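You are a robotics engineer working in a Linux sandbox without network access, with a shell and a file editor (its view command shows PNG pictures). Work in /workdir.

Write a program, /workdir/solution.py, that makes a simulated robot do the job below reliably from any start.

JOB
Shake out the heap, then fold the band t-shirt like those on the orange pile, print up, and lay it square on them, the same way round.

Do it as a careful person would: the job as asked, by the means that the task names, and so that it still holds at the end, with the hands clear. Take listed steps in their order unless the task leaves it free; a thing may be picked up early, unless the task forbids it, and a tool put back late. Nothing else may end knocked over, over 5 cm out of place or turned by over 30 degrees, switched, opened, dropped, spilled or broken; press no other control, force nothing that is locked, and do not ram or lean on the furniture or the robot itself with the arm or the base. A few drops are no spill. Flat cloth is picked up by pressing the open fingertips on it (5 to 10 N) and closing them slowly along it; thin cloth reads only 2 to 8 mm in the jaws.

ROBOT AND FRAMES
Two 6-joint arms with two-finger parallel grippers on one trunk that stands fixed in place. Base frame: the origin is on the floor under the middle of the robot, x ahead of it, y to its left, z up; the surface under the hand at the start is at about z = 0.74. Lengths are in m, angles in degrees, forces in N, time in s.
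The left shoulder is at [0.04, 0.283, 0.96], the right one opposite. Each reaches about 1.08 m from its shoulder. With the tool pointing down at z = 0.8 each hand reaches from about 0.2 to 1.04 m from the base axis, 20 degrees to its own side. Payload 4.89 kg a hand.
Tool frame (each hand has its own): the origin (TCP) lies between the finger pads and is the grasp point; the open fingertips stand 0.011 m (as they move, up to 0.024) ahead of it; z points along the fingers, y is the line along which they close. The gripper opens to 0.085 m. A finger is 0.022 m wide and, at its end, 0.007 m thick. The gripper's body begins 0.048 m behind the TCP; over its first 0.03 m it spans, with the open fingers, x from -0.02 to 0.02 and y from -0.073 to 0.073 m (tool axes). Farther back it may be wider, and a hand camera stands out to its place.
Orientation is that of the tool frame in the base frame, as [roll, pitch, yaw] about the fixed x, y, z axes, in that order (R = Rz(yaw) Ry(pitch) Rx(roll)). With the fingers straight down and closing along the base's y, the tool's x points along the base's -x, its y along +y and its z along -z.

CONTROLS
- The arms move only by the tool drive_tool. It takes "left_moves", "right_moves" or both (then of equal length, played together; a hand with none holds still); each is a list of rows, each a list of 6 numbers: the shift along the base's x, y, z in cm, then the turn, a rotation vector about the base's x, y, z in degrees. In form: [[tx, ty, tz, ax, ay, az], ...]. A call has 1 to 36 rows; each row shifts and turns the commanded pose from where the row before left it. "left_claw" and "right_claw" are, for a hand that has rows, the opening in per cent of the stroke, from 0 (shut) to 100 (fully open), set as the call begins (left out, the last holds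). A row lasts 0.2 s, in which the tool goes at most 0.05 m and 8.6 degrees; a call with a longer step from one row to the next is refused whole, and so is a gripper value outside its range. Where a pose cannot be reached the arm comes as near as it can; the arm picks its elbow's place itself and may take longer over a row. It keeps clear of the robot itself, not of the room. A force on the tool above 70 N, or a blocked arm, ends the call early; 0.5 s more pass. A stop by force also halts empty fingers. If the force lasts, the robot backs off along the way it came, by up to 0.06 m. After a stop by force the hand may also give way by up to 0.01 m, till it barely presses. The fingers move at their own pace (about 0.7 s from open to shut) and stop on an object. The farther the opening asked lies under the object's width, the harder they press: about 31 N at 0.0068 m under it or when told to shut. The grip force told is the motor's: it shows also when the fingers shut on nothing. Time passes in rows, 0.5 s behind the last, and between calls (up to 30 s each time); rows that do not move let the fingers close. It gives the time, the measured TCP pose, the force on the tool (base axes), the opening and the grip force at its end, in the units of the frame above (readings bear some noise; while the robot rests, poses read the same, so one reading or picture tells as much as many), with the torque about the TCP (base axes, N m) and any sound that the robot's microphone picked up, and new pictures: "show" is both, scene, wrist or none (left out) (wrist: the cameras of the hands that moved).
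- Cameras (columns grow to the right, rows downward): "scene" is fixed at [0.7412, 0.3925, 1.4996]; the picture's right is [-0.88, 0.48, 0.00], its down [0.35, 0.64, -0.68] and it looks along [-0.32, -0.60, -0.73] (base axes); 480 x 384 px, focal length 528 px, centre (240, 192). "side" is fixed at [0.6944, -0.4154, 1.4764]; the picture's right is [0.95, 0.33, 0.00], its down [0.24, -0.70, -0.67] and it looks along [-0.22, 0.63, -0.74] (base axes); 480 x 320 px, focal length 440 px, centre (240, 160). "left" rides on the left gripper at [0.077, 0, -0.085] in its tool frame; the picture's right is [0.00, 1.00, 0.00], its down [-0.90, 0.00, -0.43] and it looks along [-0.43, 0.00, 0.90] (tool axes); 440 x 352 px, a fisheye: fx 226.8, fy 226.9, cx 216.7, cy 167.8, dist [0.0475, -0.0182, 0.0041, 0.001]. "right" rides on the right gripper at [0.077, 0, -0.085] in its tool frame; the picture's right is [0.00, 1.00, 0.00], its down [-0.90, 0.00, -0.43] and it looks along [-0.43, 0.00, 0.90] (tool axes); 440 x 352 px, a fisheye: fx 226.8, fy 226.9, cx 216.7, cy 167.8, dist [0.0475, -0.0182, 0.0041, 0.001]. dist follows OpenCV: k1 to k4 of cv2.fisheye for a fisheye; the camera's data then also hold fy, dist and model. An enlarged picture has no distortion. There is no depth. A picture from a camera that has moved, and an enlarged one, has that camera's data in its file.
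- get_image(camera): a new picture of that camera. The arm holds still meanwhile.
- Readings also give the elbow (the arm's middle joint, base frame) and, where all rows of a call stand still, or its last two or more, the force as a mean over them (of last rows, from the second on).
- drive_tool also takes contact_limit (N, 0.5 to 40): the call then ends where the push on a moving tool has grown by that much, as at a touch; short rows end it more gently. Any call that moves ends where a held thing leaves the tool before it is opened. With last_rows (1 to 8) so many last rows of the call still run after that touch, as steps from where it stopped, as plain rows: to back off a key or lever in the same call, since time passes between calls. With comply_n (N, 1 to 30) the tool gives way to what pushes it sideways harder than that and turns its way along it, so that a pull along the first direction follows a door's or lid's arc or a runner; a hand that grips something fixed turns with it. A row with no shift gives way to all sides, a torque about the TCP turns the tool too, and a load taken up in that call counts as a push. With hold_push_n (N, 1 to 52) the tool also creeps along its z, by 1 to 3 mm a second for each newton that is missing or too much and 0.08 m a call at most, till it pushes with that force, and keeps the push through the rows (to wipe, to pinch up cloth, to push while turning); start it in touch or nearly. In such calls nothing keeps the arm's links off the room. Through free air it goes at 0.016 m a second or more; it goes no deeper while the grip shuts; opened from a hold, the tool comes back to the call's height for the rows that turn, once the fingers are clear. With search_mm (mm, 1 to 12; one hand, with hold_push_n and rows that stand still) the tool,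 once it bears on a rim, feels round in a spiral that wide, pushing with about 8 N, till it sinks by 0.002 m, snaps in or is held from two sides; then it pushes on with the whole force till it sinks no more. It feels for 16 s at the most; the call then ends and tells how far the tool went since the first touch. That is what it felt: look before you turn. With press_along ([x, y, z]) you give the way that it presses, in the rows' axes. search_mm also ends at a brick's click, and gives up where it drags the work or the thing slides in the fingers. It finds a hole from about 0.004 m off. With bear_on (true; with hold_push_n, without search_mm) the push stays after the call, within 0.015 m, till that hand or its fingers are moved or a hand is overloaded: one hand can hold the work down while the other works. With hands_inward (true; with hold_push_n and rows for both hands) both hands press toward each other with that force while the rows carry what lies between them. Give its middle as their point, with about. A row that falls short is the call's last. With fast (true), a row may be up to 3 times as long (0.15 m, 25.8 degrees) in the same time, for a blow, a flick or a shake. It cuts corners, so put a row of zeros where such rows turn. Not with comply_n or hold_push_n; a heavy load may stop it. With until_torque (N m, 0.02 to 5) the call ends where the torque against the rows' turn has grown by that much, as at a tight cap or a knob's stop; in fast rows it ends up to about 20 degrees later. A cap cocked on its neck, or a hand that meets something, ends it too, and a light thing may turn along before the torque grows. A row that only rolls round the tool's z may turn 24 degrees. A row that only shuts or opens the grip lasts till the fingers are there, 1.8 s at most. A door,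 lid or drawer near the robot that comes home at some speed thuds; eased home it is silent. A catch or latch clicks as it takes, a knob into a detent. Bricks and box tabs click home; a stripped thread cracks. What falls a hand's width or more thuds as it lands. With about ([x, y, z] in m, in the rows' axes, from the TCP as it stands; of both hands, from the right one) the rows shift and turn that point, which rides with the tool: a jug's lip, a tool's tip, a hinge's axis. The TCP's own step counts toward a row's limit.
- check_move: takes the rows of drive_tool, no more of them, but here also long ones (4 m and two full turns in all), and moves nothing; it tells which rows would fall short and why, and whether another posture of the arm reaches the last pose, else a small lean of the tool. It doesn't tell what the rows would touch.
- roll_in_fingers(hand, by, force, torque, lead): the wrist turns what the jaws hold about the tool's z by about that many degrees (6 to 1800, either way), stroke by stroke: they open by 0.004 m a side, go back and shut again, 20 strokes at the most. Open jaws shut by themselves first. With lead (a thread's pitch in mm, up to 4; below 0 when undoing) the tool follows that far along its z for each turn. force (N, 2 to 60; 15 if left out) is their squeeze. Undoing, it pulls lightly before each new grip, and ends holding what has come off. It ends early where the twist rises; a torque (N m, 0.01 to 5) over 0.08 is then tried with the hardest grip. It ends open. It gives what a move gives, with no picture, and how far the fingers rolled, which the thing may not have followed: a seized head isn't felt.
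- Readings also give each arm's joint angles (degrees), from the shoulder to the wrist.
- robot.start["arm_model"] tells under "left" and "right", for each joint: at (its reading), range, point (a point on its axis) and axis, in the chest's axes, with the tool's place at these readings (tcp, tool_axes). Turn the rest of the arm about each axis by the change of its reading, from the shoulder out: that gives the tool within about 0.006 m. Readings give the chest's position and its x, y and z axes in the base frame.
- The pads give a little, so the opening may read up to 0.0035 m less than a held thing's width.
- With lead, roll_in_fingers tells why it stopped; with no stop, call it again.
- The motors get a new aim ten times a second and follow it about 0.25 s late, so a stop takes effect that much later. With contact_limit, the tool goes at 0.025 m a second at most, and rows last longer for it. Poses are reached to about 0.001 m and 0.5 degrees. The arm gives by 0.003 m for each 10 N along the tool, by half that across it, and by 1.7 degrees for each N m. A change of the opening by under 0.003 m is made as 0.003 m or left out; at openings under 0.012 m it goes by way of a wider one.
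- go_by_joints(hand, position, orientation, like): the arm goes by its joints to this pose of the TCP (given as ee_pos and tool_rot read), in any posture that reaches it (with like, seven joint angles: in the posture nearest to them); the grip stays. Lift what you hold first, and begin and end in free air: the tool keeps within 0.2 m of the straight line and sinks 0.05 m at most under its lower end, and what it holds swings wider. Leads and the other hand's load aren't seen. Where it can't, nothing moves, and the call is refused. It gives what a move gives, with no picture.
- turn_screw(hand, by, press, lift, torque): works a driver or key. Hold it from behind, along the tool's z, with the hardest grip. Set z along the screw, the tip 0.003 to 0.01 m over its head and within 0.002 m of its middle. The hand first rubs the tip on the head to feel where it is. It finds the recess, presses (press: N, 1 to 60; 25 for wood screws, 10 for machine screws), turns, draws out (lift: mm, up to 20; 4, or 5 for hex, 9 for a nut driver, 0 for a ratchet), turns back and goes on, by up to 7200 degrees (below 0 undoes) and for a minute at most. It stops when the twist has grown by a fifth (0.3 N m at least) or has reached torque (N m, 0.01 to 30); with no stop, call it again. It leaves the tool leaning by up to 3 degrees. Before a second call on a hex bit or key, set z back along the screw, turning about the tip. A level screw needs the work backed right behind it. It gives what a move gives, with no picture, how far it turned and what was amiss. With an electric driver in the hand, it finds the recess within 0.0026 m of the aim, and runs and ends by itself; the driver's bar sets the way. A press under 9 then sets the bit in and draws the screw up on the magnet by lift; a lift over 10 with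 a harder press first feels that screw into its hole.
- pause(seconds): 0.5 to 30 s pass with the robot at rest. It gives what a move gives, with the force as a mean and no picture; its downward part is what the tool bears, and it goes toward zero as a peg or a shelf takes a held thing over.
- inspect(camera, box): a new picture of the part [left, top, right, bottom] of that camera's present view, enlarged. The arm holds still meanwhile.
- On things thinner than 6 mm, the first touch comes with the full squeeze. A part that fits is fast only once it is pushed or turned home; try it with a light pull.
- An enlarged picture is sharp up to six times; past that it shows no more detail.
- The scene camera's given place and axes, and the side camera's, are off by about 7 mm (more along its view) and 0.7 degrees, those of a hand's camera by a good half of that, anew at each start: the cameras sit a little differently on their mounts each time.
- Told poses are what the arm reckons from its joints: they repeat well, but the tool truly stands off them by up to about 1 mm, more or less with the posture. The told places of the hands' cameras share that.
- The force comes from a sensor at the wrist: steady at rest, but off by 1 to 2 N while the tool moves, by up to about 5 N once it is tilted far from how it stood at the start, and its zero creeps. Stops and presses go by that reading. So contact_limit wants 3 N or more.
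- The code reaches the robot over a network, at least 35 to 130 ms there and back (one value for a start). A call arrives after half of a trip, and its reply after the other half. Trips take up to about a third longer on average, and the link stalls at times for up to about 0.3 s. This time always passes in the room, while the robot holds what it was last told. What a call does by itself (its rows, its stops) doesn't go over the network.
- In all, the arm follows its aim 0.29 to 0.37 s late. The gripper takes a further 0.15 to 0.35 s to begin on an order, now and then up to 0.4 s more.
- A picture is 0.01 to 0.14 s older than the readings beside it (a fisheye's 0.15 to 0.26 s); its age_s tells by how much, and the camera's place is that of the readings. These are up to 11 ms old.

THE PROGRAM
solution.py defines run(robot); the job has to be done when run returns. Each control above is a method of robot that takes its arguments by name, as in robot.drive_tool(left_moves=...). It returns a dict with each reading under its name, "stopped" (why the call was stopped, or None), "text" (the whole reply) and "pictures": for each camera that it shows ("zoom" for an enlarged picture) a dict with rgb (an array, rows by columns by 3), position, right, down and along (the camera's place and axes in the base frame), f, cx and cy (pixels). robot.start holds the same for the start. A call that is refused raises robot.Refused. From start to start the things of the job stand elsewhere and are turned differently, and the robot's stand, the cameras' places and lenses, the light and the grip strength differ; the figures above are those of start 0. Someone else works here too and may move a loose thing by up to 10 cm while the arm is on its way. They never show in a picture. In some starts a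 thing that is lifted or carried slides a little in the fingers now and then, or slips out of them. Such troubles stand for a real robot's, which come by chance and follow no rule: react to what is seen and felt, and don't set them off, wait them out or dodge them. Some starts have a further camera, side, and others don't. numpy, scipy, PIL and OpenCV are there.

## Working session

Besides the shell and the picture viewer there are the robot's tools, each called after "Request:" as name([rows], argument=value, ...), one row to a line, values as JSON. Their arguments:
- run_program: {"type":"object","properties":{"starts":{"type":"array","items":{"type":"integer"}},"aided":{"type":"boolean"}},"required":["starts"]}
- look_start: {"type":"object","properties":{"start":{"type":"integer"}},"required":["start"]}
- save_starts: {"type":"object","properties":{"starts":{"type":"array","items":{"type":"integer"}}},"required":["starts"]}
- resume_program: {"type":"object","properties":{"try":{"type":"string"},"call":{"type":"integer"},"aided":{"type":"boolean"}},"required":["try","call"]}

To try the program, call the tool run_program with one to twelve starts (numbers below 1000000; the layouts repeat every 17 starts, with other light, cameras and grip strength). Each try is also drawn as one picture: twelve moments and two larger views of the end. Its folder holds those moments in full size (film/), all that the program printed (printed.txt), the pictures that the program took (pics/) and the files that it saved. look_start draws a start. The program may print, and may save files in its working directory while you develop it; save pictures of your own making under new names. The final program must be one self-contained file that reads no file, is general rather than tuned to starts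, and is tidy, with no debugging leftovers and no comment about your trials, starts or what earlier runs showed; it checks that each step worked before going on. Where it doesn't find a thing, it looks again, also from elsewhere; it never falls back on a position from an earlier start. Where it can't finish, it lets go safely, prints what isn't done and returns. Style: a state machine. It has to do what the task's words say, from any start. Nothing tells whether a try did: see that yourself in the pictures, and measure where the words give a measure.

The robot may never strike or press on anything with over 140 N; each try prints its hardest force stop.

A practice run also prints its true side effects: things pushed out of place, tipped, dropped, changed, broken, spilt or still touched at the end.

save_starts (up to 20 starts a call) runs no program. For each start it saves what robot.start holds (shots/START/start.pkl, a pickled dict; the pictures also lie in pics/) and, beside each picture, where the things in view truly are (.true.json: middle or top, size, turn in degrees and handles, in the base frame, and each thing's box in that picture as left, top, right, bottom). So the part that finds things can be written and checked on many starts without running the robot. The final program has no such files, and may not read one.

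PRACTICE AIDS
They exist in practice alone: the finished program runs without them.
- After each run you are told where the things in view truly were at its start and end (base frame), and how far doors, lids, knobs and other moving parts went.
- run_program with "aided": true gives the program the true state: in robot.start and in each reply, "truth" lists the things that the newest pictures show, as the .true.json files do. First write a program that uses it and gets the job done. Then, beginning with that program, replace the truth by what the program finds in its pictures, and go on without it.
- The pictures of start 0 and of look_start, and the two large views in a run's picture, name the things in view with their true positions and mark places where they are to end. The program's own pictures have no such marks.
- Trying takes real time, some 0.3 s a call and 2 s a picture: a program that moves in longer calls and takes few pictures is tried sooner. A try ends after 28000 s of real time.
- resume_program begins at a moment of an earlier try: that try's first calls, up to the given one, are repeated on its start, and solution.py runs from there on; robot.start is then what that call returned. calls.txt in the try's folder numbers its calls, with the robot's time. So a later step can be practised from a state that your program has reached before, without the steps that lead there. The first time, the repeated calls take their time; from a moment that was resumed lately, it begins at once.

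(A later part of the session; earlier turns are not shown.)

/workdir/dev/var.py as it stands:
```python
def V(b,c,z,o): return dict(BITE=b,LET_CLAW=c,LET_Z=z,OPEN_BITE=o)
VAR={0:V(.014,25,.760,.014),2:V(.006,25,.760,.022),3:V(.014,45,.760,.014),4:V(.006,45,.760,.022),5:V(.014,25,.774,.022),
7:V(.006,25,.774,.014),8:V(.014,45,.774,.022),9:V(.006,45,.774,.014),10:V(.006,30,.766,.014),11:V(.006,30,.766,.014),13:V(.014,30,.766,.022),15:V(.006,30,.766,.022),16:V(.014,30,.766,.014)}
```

View /tmp/b.png

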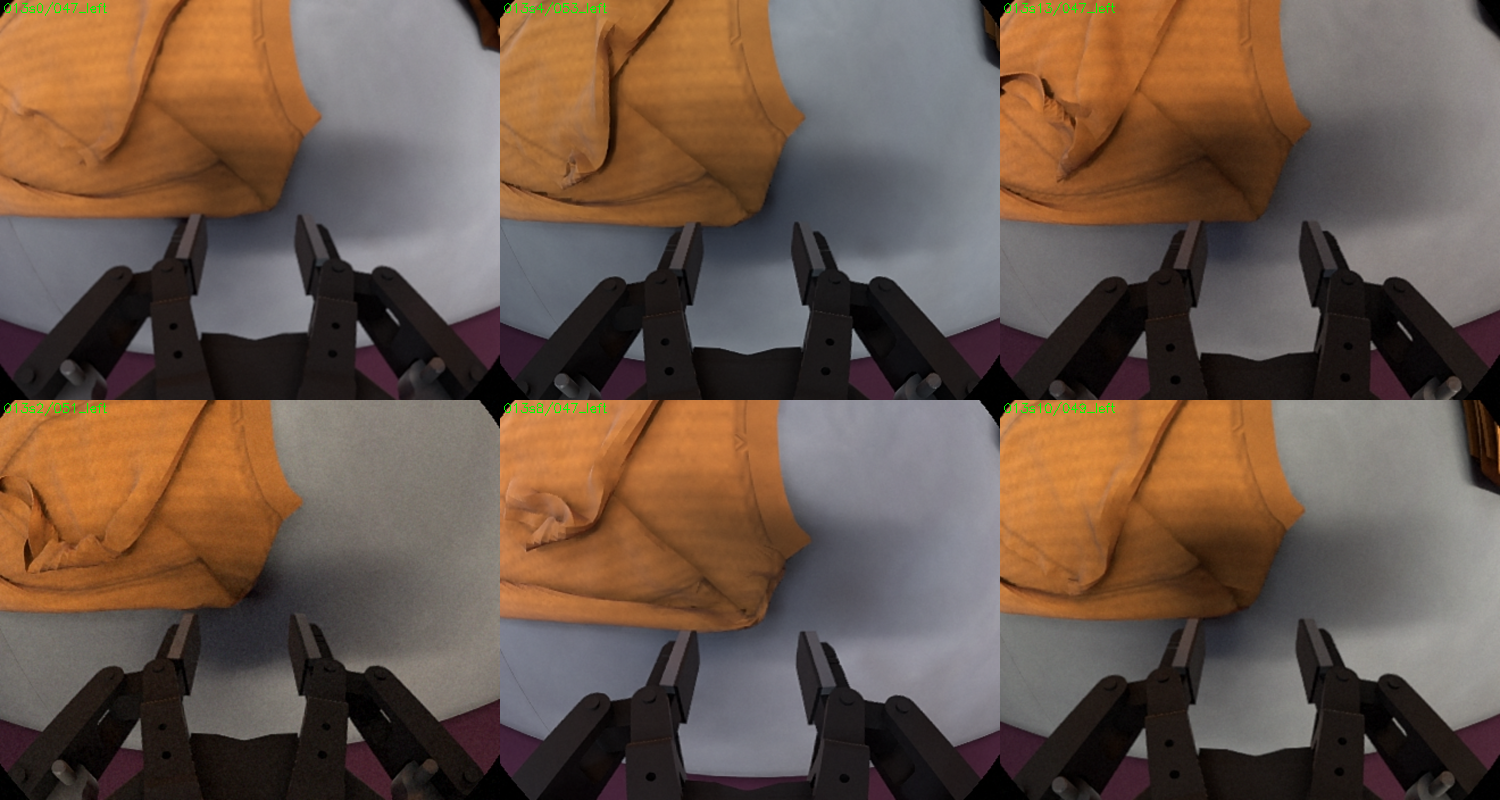

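```bash
cd /workdir; ls; wc -l src/*.py dev/hook.py dev/var.py dev/dry.py; cat src/a_geo.py
```

```text
dev
pics
runs
shots
solution.py
src
src_006
src_010
start0
   85 src/a_geo.py
  180 src/b_see.py
  243 src/c_arm.py
  446 src/d_job.py
   51 dev/hook.py
    3 dev/var.py
   22 dev/dry.py
 1030 total
"""Shake out the t-shirt, fold it like those on the pile and lay it on them."""
import copy
import math

import cv2
import numpy as np
from scipy.spatial.transform import Rotation

HANDS = ('left', 'right')
TABLE_Z = 0.74
PILE_Z = 0.779


class Trouble(Exception):
    """A step did not work."""


class Moved(Trouble):
    """The cloth no longer lies where it was seen."""


# ---------------------------------------------------------------- plane geometry

def unit(v):
    v = np.asarray(v, float)
    return v / (np.linalg.norm(v) + 1e-12)


def heading(v):
    return math.degrees(math.atan2(v[1], v[0]))


def toward(angle):
    return np.array([math.cos(math.radians(angle)), math.sin(math.radians(angle))])


def wrap(angle):
    return (angle + 180) % 360 - 180


def left_of(v):
    return np.array([-v[1], v[0]])


def extreme(points, direction):
    return points[np.argmax(points @ np.asarray(direction, float))]


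class Frame:
    """Axes in the table's plane: the first along `angle`, the second to its left."""

    def __init__(self, origin, angle):
        self.origin = np.asarray(origin, float)
        self.angle = angle
        self.ahead = toward(angle)
        self.left = left_of(self.ahead)

    def at(self, ahead, left):
        return self.origin + ahead * self.ahead + left * self.left

    def world(self, points):
        return self.origin + np.asarray(points) @ np.array([self.ahead, self.left])

    def local(self, points):
        return (np.asarray(points) - self.origin) @ np.array([self.ahead, self.left]).T

    def pose(self, ahead, left, z, yaw=0., tilt=0.):
        return np.r_[self.at(ahead, left), z, self.angle + yaw, tilt]


class Box(Frame):
    """The smallest rectangle round some points, with its first axis nearest to `direction`."""

    def __init__(self, points, direction):
        centre, _, angle = cv2.minAreaRect(np.float32(points * 1000))
        angle = max((angle + 90 * k for k in range(4)), key=lambda a: toward(a) @ direction)
        super().__init__(np.array(centre) / 1000, wrap(angle))
        self.length, self.width = np.ptp(self.local(points), axis=0)
        self.fill = cv2.contourArea(np.float32(points)) / (self.length * self.width)

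    def corners(self, margin=0.):
        half = np.array([self.length, self.width]) / 2 + margin
        return self.world(half * [[1, 1], [1, -1], [-1, -1], [-1, 1]])
```

```bash
cd /workdir; cat src/b_see.py
```

```text
# ---------------------------------------------------------------- seeing

CELL = 0.003

# Half of the flat shirt's outline, from the middle of the neck: (toward the collar, sideways).
NECK = [(-0.020, 0.), (-0.016, 0.045), (0., 0.080)]
SHOULDER, CUFF_TOP, CUFF_LOW = (-0.060, 0.214), (-0.163, 0.384), (-0.280, 0.310)
ARMPIT, HEM = (-0.273, 0.260), (-0.685, 0.250)
SLEEVE = [NECK[2], SHOULDER, CUFF_TOP, CUFF_LOW, ARMPIT]
COLLAR = [(a, -b) for a, b in NECK[:0:-1]] + NECK[:2]
UPPER_SIDE = COLLAR + SLEEVE
WHOLE_SIDE = UPPER_SIDE + [(-0.36, 0.250), HEM, (HEM[0], 0.)]


def project(pic, points):
    """Pixel columns and rows of base-frame points, and whether the picture shows them."""
    d = points - np.asarray(pic['position'])
    x, y, z = (d @ np.asarray(pic[axis]) for axis in ('right', 'down', 'along'))
    r = np.hypot(x, y) + 1e-9
    t = np.arctan2(r, z)
    if pic.get('model') == 'fisheye':
        k = pic['dist']
        scale = t * (1 + t * t * np.polyval(k[::-1], t * t)) / r
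    else:
        scale = 1 / np.maximum(z, 1e-3)
    col = pic['cx'] + pic['f'] * scale * x
    row = pic['cy'] + pic.get('fy', pic['f']) * scale * y
    rows, cols = np.shape(pic['rgb'])[:2]
    return col, row, (t < 1.05) & (col > 0) & (row > 0) & (col < cols - 1) & (row < rows - 1)


class View:
    """A picture redrawn from straight above, on the plane at height z."""

    def __init__(self, pic, centre, half=0.55, z=TABLE_Z + 0.005):
        self.corner = np.asarray(centre[:2], float) - half
        steps = np.arange(0, 2 * half, CELL)
        x, y = np.meshgrid(self.corner[0] + steps, self.corner[1] + steps)
        self.grid = np.dstack([x, y])
        col, row, shown = project(pic, np.dstack([x, y, np.full_like(x, z)]))
        rgb = cv2.remap(np.float32(pic['rgb']), np.float32(col), np.float32(row), cv2.INTER_LINEAR)
        logs = np.log(cv2.GaussianBlur(rgb, (0, 0), 0.8) + 6)
        self.red = logs[..., 0] - logs[..., 2]
        self.green = logs[..., 1] - logs[..., 2]
        self.light = logs.mean(axis=2)
        self.shown = shown
        self.clear = shown & (row < 1.13 * pic['cy'])  # a hand's fingers hide the rows below
        orange = np.uint8(shown & (self.red > 0.62) & (self.green > 0.25))
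        self.orange = cv2.morphologyEx(orange, cv2.MORPH_OPEN, np.ones((3, 3)))

    def cells(self, points):
        return np.int32(np.round((np.asarray(points) - self.corner) / CELL))

    def sample(self, image, points):
        cell = np.clip(self.cells(points), 0, len(image) - 1)
        return image[cell[..., 1], cell[..., 0]]

    def filled(self, outline):
        return cv2.fillPoly(np.zeros_like(self.orange), [self.cells(outline)], 1)

    def outlines(self, without=None):
        """Outlines of the orange things, the largest first, leaving out a polygon."""
        mask = self.orange if without is None else self.orange & (1 - self.filled(without))
        found = cv2.findContours(mask, cv2.RETR_EXTERNAL, cv2.CHAIN_APPROX_NONE)[0]
        found = sorted(found, key=cv2.contourArea, reverse=True)
        return [c[:, 0] * CELL + self.corner for c in found if cv2.contourArea(c) * CELL ** 2 > 0.012]

    def label(self, outline):
        """The points of the print's white label within an outline."""
        inside = cv2.erode(self.filled(outline), np.ones((5, 5))) > 0
        cloth = inside & (self.orange > 0)
        if not cloth.any():
            return np.zeros((0, 2))
        return self.grid[inside & (self.red < 0.45) & (self.light > np.median(self.light[cloth]) + 0.15)]

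    def depth(self, outline):
        """Each cell's distance from an outline, positive inside."""
        mask = self.filled(outline)
        inner, outer = (cv2.distanceTransform(m, cv2.DIST_L2, 5) for m in (mask, 1 - mask))
        return (inner - outer) * CELL


def centroid(outline):
    m = cv2.moments(np.float32(outline * 1000))
    return np.array([m['m10'], m['m01']]) / m['m00'] / 1000


def edge(points, axis, place, sign, spread=0.006):
    """How far an outline reaches across `axis`, to the side `sign`, at a place along it."""
    near = points[abs(points[:, axis] - place) < spread, 1 - axis]
    if not len(near):
        raise Trouble('the shirt is not shaped as expected')
    return sign * np.max(sign * near)


def edge_line(points, places, sign):
    """A straight line through one long side of an outline."""
    return np.poly1d(np.polyfit(places, [edge(points, 0, place, sign) for place in places], 1))


def changed(before, now, point):
    """The share of the area round a point in which two views disagree about the cloth."""
    near = now.clear & (np.linalg.norm(now.grid - point, axis=2) < 0.06)
    slack = np.ones((9, 9))
    was_cloth = before.sample(cv2.erode(before.orange, slack), now.grid) > 0
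    was_bare = before.sample(cv2.dilate(before.orange, slack), now.grid) == 0
    wrong = np.where(now.orange > 0, was_bare, was_cloth)
    return wrong[near].mean() if near.any() else 0.


def fit_shape(view, outline, shape, side=1):
    """Lay a part of the flat shirt's edge on an outline. Gives the neck's frame and the misfit."""
    corners = np.array(shape)
    probes, wanted = [], []
    for a, b in zip(corners, corners[1:]):
        inward = left_of(unit(b - a))
        for point in np.linspace(a, b, max(2, int(np.linalg.norm(b - a) / 0.025) + 1), endpoint=False):
            probes += [point + 0.008 * inward, point - 0.008 * inward]
            wanted += [0.008, -0.008]
    probes = np.array(probes) * [1, side]
    middle = probes.mean(axis=0)
    depth = view.depth(outline)
    centre, angle = centroid(outline), 0.
    for reach, step, swing, turn in ((0.3, 0.02, 180, 8), (0.024, 0.006, 8, 2), (0.006, 0.002, 2, 0.5)):
        shifts = np.arange(-reach, reach + 1e-6, step)
        places = centre + np.dstack(np.meshgrid(shifts, shifts)).reshape(-1, 1, 2)
        tries = []
        for a in angle + np.arange(-swing, swing + 1e-6, turn):
            found = view.sample(depth, places + Frame((0, 0), a).world(probes - middle))
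            cost = np.minimum(abs(found - wanted), 0.03).mean(axis=1)
            tries.append((cost.min(), a, cost.argmin()))
        misfit, angle, best = min(tries)
        centre = places[best, 0]
    return Frame(centre - Frame((0, 0), angle).world(middle), wrap(angle)), misfit


def find_pile(view, near, without=None):
    """The rectangle of the folded shirts nearest to a place, pointing to their collar."""
    boxes = []
    for outline in view.outlines(without):
        label = view.label(outline)
        if len(label) * CELL ** 2 > 0.002:
            boxes.append(Box(outline, centroid(outline) - label.mean(axis=0)))
    boxes = [box for box in boxes if 0.3 < box.length < 0.42 and 0.23 < box.width < 0.33 and box.fill > 0.8]
    return min(boxes, key=lambda box: np.linalg.norm(box.origin - near), default=None)


def find_table(view, heap, pile):
    """The frame of the work place: on the table's front edge, pointing to the back."""
    cloth = view.filled(heap) | view.orange
    grown = cv2.dilate(cloth, np.ones((9, 9))) > 0
    ring = (cv2.dilate(view.filled(heap), np.ones((31, 31))) > 0) & ~grown & view.shown
    red, green, light = (channel - np.median(channel[ring]) for channel in (view.red, view.green, view.light))
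    top = view.shown & (cv2.GaussianBlur(red, (0, 0), 1.5) < 0.09) & (abs(green) < 0.2) & (light > -0.55)
    top = cv2.morphologyEx(np.uint8(top | grown), cv2.MORPH_CLOSE, np.ones((3, 3)))
    top = cv2.morphologyEx(top, cv2.MORPH_OPEN, np.ones((15, 15)))
    parts = cv2.connectedComponents(top)[1]
    middle = centroid(heap)
    top = np.uint8(parts == view.sample(parts, middle))
    rim = (top > cv2.erode(top, np.ones((3, 3)))) & (cv2.erode(np.uint8(view.shown), np.ones((7, 7))) > 0)
    rim = view.grid[rim]

    def straightness(angle):
        local = Frame(middle, angle).local(rim)
        return sum((np.histogram(c, np.arange(-1, 1, 0.008))[0] ** 2).sum() for c in local.T)

    angle = max(np.arange(0, 90, 0.5), key=straightness)
    axes = max((Frame(middle, angle + 90 * k) for k in range(4)), key=lambda f: f.left @ (pile.origin - middle))

    def room(starts, direction):
        steps = np.arange(0, 0.6, CELL)[:, None]
        return np.median([np.argmin(view.sample(top, s + steps * direction)) for s in starts]) * CELL

    end = -room([axes.at(a, 0) for a in np.linspace(-0.12, 0.06, 7)], -axes.left)
    front = -room([axes.at(0, end + b) for b in np.linspace(0.05, 0.25, 7)], -axes.ahead)
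    if end > -0.1 or front > -0.1:
        return None
    return Frame(axes.at(front, end + 0.4), wrap(axes.angle))
```

```bash
cd /workdir; cat src/c_arm.py; cat dev/hook.py dev/var.py dev/dry.py dev/build.sh
```

```text
# ---------------------------------------------------------------- arms
# A pose is [x, y, z, yaw, tilt] of the shut fingertips. At yaw 0 the fingers close along the base's y;
# tilt tips them forward. Near the ends of its reach a hand also leans away from or toward its arm's base.

UP = np.array([0., 0., 1.])
RAISE = np.array([0., 0., 1., 0., 0.])
STILL = [0.] * 6
TIP = 0.0232
SIDE = {'left': 1, 'right': -1}
BASE = {hand: np.array([0.06, 0.42 * side, 0.96]) for hand, side in SIDE.items()}
LONGEST, NEAREST = 0.798, 0.31
PINCH_CLAW = 55


def turning(axis, degrees):
    return cv2.Rodrigues(np.asarray(axis, float) * math.radians(degrees))[0]


def tool_axes(hand, pose, lean=0.):
    out = unit(pose[:2] - BASE[hand][:2])
    return (turning([out[1], -out[0], 0], lean) @ turning(UP, pose[3]) @ turning([0, -1, 0], pose[4])
            @ np.diag([-1., 1., -1.]))


def tool_point(pose, axes):
    return pose[:3] - TIP * axes[:, 2] + UP * (0.011 * abs(axes[2, 0]) + 0.025 * abs(axes[2, 1]))


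def joints(hand, pose, axes):
    """The end of the forearm and the wrist, from the arm's base, and the axis of shoulder and elbow."""
    wrist = tool_point(pose, axes) - 0.242 * axes[:, 2] - BASE[hand]
    plane = heading(wrist) + SIDE[hand] * math.degrees(math.asin(min(1., 0.134 / math.hypot(*wrist[:2]))))
    normal = SIDE[hand] * np.r_[toward(plane - 90), 0]
    return wrist - 0.134 * normal - 0.1 * SIDE[hand] * unit(np.cross(normal, axes[:, 2])), wrist, normal


def extension(hand, pose, lean=0.):
    """How far the arm has to stretch, and how far its wrist is from the axis of its base."""
    forearm_end, wrist, _ = joints(hand, pose, tool_axes(hand, pose, lean))
    return np.linalg.norm(forearm_end), math.hypot(*wrist[:2])


def arm_body(hand, pose):
    """Balls (x, y, z, radius) that cover an arm."""
    axes = tool_axes(hand, pose, lean_for(hand, pose))
    tool = tool_point(pose, axes) - BASE[hand]
    forearm_end, wrist, normal = joints(hand, pose, axes)
    along, stretch = unit(forearm_end), min(np.linalg.norm(forearm_end), 0.816)
    foot = (0.425 ** 2 - 0.392 ** 2 + stretch ** 2) / (2 * stretch)
    elbow = foot * along + math.sqrt(0.425 ** 2 - foot ** 2) * unit(UP - along[2] * along)
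    links = [(0.138 * normal, elbow + 0.138 * normal, 0.06), (elbow, forearm_end, 0.055),
             (forearm_end - 0.04 * normal, forearm_end + 0.134 * normal, 0.045),
             (1.5 * (forearm_end + 0.134 * normal) - 0.5 * wrist, wrist, 0.045),
             (wrist - 0.05 * axes[:, 2], tool - 0.08 * axes[:, 2], 0.048),
             (tool + axes @ [0.09, 0, -0.11], tool + axes @ [-0.04, 0, -0.13], 0.03),
             (tool - 0.06 * axes[:, 2], tool, 0.025), (-0.16 * UP, 0 * UP, 0.075)]
    return np.vstack([np.linspace(np.r_[a + BASE[hand], r], np.r_[b + BASE[hand], r], 9) for a, b, r in links])


def clearance(poses):
    """The room between the two arms."""
    left, right = (arm_body(hand, poses[hand]) for hand in HANDS)
    return np.min(np.linalg.norm(left[:, None, :3] - right[:, :3], axis=2) - left[:, None, 3] - right[:, 3])


def distance(hand, point):
    return np.linalg.norm(point[..., :2] - BASE[hand][:2], axis=-1)


def lean_for(hand, pose):
    """The least lean with which a pose lies within the arm's reach."""
    stretch, radius = extension(hand, pose)
    if radius < NEAREST:
        return next((a for a in range(-2, -50, -2) if extension(hand, pose, a)[1] >= NEAREST), -50)
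    best = (stretch, 0)
    for lean in range(3, 112, 3):
        if best[0] < LONGEST:
            break
        best = min(best, (extension(hand, pose, lean)[0], lean))
    return best[1]


def pinch_pose(hand, point, yaw, tilt=0., z=TABLE_Z):
    """A pose within reach, near the asked one, in which both fingertips meet the table together."""
    off = wrap(yaw - heading(point - BASE[hand][:2]))
    forward = 1 if abs(off) < 90 else -1
    spare = abs(off) if forward > 0 else 180 - abs(off)
    choices = []
    for swing in range(0, 91, 10):
        for extra in range(-35, 36, 5):
            pose = np.r_[point, z, yaw - np.sign(off) * forward * min(swing, spare), tilt + extra]
            stretch, radius = extension(hand, pose)
            if stretch < LONGEST and radius >= NEAREST and abs(pose[4]) <= 36:
                choices.append((swing + abs(extra), pose))
        if choices and min(cost for cost, _ in choices) <= swing + 10:
            break
    if not choices:
        raise Trouble('the cloth is out of reach')
    return min(choices, key=lambda choice: choice[0])[1]


def look_pose(hand, point, z, yaw):
    """A pose at height z whose camera has the point in the middle of its clear view."""
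    pose = np.r_[point, z, yaw, 0.]
    for _ in range(8):
        axes = tool_axes(hand, pose, lean_for(hand, pose))
        camera = tool_point(pose, axes) + axes @ [0.077, 0, -0.085]
        ray = axes @ [-0.165, 0, 0.986]
        seen = camera + ray * (TABLE_Z - camera[2]) / min(ray[2], -0.5)
        pose[:2] += 0.4 * (point - seen[:2])
    return pose


class Arms:
    """Moves the hands along paths of poses and keeps track of what they hold."""

    def __init__(self, robot):
        self.robot = robot
        self.last = robot.start
        self.holding = set()
        self.point, self.axes, self.pose, self.lean = {}, {}, {}, {}
        for hand in HANDS:
            self.pose[hand] = np.zeros(5)
            self.read(hand)
            self.pose[hand][3] = heading(self.axes[hand][:, 1]) - 90
            self.lean[hand] = 0

    def read(self, hand):
        self.point[hand] = np.array(self.last[hand + '_ee_pos'], float)
        self.axes[hand] = Rotation.from_euler('xyz', self.last[hand + '_tool_rot'], degrees=True).as_matrix()
        self.pose[hand][:3] += self.point[hand] - tool_point(self.pose[hand], self.axes[hand])

    def rows(self, paths, speed):
        """Rows that lead the hands through their poses together. A pose may leave out its last numbers."""
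        scale = 3 if speed > 0.245 else 1
        rows = {hand: [] for hand in paths}
        for index in range(max(map(len, paths.values()))):
            goals, leans, count = {}, {}, 1
            for hand, path in paths.items():
                goal = self.pose[hand].copy()
                if index < len(path):
                    goal[:len(path[index])] = path[index]
                goals[hand], leans[hand] = goal, lean_for(hand, goal)
                change = np.r_[goal - self.pose[hand], leans[hand] - self.lean[hand]]
                count = max(count, math.ceil(np.linalg.norm(change[:3]) / (0.2 * speed) - 1e-6),
                            math.ceil(np.linalg.norm(change[3:]) / (8.2 * scale)))
            for share in np.arange(1, count + 1) / count:
                steps = {}
                for hand in paths:
                    pose = self.pose[hand] + share * (goals[hand] - self.pose[hand])
                    lean = self.lean[hand] + share * (leans[hand] - self.lean[hand])
                    needed = lean_for(hand, pose)
                    if needed:
                        lean = max(lean, needed) if needed > 0 else min(lean, needed)
                    axes = tool_axes(hand, pose, lean)
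                    point = tool_point(pose, axes)
                    turn = Rotation.from_matrix(axes @ self.axes[hand].T).as_rotvec(degrees=True)
                    steps[hand] = np.r_[100 * (point - self.point[hand]), turn]
                    self.point[hand], self.axes[hand] = point, axes
                size = max(max(np.linalg.norm(s[:3]) / 4.99, np.linalg.norm(s[3:]) / 8.55) for s in steps.values())
                parts = max(1, math.ceil(size / scale))
                for hand in paths:
                    rows[hand] += [np.round(steps[hand] / parts, 4).tolist()] * parts
            self.pose.update(goals)
            self.lean.update(leans)
        return rows

    def drive(self, rows, claw=None, **options):
        if claw is not None:
            options.update({hand + '_claw': claw for hand in rows if hand not in self.holding})
        self.last = self.robot.drive_tool(**{hand + '_moves': rows[hand] for hand in rows}, **options)
        return self.last

    def move(self, speed=0.24, rest=0, claw=None, look=False, press=False, contact_limit=None, **paths):
        """Go along the paths; `claw` is for the empty hands. Gives the moved hands' pictures if asked."""
        rows = {hand: moves + [STILL] * rest for hand, moves in self.rows(paths, speed).items()}
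        goals = {hand: [self.pose[hand].copy()] for hand in paths}
        options = {'contact_limit': contact_limit} if contact_limit else {'fast': speed > 0.245}
        count = max(map(len, rows.values()))
        for first in range(0, count, 36):
            show = 'wrist' if look and first + 36 >= count else 'none'
            reply = self.drive({hand: rows[hand][first:first + 36] for hand in rows}, claw, show=show, **options)
            if reply['stopped']:
                break
        miss = max(np.linalg.norm(self.point[hand] - reply[hand + '_ee_pos']) for hand in paths)
        if reply['stopped'] or miss > (0.02 if press else 0.003):
            for hand in paths:
                self.read(hand)
        self.check_hold()
        if contact_limit or not (reply['stopped'] or miss > 0.02):
            return reply.get('pictures')
        if speed > 0.245 and not self.holding & set(paths):
            return self.move(0.2, 1, claw, look, **goals)
        raise Trouble('a move ended early')

    def gripped(self, hand):
        return self.last[hand + '_opening'] >= 0.001

    def check_hold(self):
        lost = {hand for hand in self.holding if not self.gripped(hand)}
        self.holding -= lost
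        if lost:
            raise Trouble('the cloth is not in the fingers')

    def claws(self, hands, claw):
        self.drive({hand: [STILL] for hand in hands}, claw)

    def release(self, *hands, claw=PINCH_CLAW):
        self.holding -= set(hands)
        self.claws(hands, claw)

    def pinch(self, poses, view, middle, firm=False):
        """Pinch up the cloth at the poses, provided that it still lies as in the view.

        A hand that comes up empty tries again a little nearer to the cloth's middle.
        """
        pictures = self.move(0.55, claw=PINCH_CLAW, look=True,
                             **{hand: [pose + 0.07 * RAISE] for hand, pose in poses.items()})
        if min(changed(view, View(pictures[hand], pose, 0.07), pose[:2]) for hand, pose in poses.items()) > 0.25:
            raise Moved('the cloth was moved')
        for hand in poses:
            self.read(hand)
        empty = dict(poses)
        for _ in range(3):
            self.move(press=True, **{hand: [pose + h * RAISE for h in (0.02, 0.005, 0)] for hand, pose in empty.items()})
            self.claws(empty, 0)
            weak = [hand for hand in empty if self.gripped(hand) and self.last[hand + '_finger_force'] < 8]
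            if firm and weak:
                self.move(press=True, **{hand: [empty[hand] + 0.003 * RAISE] for hand in weak})
                self.claws(weak, 17)
                self.claws(weak, 0)
            self.holding |= {hand for hand in empty if self.gripped(hand)}
            empty = {hand: pose for hand, pose in empty.items() if hand not in self.holding}
            if not empty:
                return
            self.move(rest=2, claw=PINCH_CLAW, **{hand: [pose + 0.03 * RAISE] for hand, pose in empty.items()})
            empty = {hand: pose + np.r_[0.008 * unit(middle - pose[:2]), -0.001, 0, 0] for hand, pose in empty.items()}
        raise Trouble('the cloth could not be pinched up')

    def span(self):
        return np.linalg.norm(self.pose['left'][:3] - self.pose['right'][:3])




# ---- development hooks
import time
LOG=open('log.txt','w'); DEV={}
LAY={0:0.2172,1:-0.0494,2:0.1049,3:0.1436,4:0.1371,5:0.0835,6:0.1151,7:0.3316,8:0.3356,9:0.1293,10:0.4488,11:0.1902,12:0.4494,13:0.2977,14:0.1028,15:0.2201,16:0.1841}
def log(*a): print(*a,file=LOG,flush=True)
def dbg(*a,zoom=None,say=False,scene=False):
    log('   *',*a)
    if say: print(*a)
    if scene: DEV['robot'].get_image(camera='scene')
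    if zoom: DEV['robot'].inspect(camera=zoom,box=[70,0,370,220])
class Spy:
    def __init__(s,r): s.r=r; s.start=r.start; s.Refused=r.Refused; s.n=0; s.clock=r.start['clock']
    def __getattr__(s,name):
        def call(**kw):
            import sys
            t=time.time(); r=getattr(s.r,name)(**kw); s.n+=1; f=sys._getframe(1); tags=[]
            while f and f.f_code.co_name not in ('run','_run'):
                if f.f_code.co_name not in ('drive','move'): tags.append(f.f_code.co_name)
                f=f.f_back
            o=f"[{s.n}] {'/'.join(tags[::-1])}"
            if name=='drive_tool':
                o+=f" n{len(kw.get('left_moves') or kw.get('right_moves'))} clk {r['clock']} (+{r['clock']-s.clock:.1f}) real {time.time()-t:.0f}"; s.clock=r['clock']
                if r['stopped']: o+=' STOP '+r['stopped'][:120]
                for h in HANDS:
                    if h+'_moves' in kw: o+=f" | {h[0]} {r[h+'_ee_pos']} F{r[h+'_ft_force']} op {r[h+'_opening']} ff {r[h+'_finger_force']}"+(f" J{r[h+'_joint angles']}" if r['stopped'] and h+'_joint angles' in r else '')
            else: o+=' '+name
            if name in ('drive_tool','check_move'): o+=' '+' '.join(l for l in r['text'].split('\n') if not l.startswith(('clock','left_','right_','chest','stopped')) and 'joints allow' not in l)
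            for x in r.get('truth',[]) if r.get('pictures') else []:
                if 'pile' in x['name'] or 'folded' in x['name']: o+='\n      P '+str({a:b for a,b in x.items() if a not in ('box',)})
                if x['name']=='band t-shirt': o+='\n      T '+str({a:b for a,b in x.items() if a not in ('name','box')})
            log(o); return r
        return call
_changed=changed
def changed(*a):
    v=_changed(*a); log('   * changed',round(float(v),3)); return v
_drive=Arms.drive
def drive(s,rows,claw=None,**o):
    import sys
    if sys._getframe(2).f_code.co_name in('fold_length','carry') and len(s.holding)==2 and not o.get('fast'):
        try:
            r=s.robot.check_move(**{h+'_moves':rows[h] for h in rows})
        except Exception as e: log('check_move',e)
    return _drive(s,rows,claw,**o)
Arms.drive=drive
_run=run
def run(robot):
    y=robot.start['left_ee_pos'][1]; k=min(LAY,key=lambda k:abs(LAY[k]-y))
    globals().update(VAR.get(k,{})); log('layout',k,VAR.get(k)); DEV['robot']=Spy(robot)
    _run(DEV['robot'])
def V(b,c,z,o): return dict(BITE=b,LET_CLAW=c,LET_Z=z,OPEN_BITE=o)
VAR={0:V(.014,25,.760,.014),2:V(.006,25,.760,.022),3:V(.014,45,.760,.014),4:V(.006,45,.760,.022),5:V(.014,25,.774,.022),
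7:V(.006,25,.774,.014),8:V(.014,45,.774,.022),9:V(.006,45,.774,.014),10:V(.006,30,.766,.014),11:V(.006,30,.766,.014),13:V(.014,30,.766,.022),15:V(.006,30,.766,.022),16:V(.014,30,.766,.014)}

SH={0:(0,0),7:(0.09,-.2),13:(0.06,-.24),10:(-.1,-.24),16:(-.14,-.06),9:(0.05,-.2),12:(0.08,-.2),6:(0,0)}
def run(robot):
    y=robot.start['left_ee_pos'][1]; k=min(LAY,key=lambda k:abs(LAY[k]-y)); DEV['robot']=Spy(robot)
    globals()['PUSH_TILT']={7:0,13:6,10:12,9:0,16:6,12:12}.get(k,6); job=Job(DEV['robot']); job.survey(); arms=job.arms
    def rep(t):
        job.look(job.shirt); p=job.pile; dbg(t,p.origin.round(3),round(p.angle,1),round(p.length,3),round(p.width,3),say=True)
    rep('first')
    push=np.array(SH[k],float)
    try:
        if push.any():
            arms.move(0.6,right=[PARK]); job.home=Frame(job.pile.origin,job.pile.angle); job.push_pile(job.pile.world(push),job.pile.angle); dbg('pushed',scene=True); rep('pushed')
        pile=job.pile
        def paths(*pl): return {h:[pile.pose(a,0.112*SIDE[h],z,90 if h=='left' else 150,0 if h=='left' or a>0 else 38) for a,z in pl] for h in HANDS}
        far,near=pile.length/2+0.03,-0.16
        def carry_():
            arms.move(0.4,claw=0,**paths((far,1.17))); dbg('hang',scene=True)
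            arms.move(0.2,**paths((far-0.02,1.145),(near+0.05,PILE_Z+0.065),(near,PILE_Z+0.014))); dbg('laid',scene=True)
            job.withdraw(-pile.ahead)
        carry_()
    except Trouble as t: dbg('TROUBLE',t,say=True)
    arms.move(0.6,right=[arms.pose['right'] + (0.12, -0.2, 0.05, 0, 0),PARK]); job.return_pile(); rep('back')
cd /workdir; cat src/a_geo.py src/b_see.py src/c_arm.py src/d_job.py dev/hook.py dev/var.py > solution.py
```

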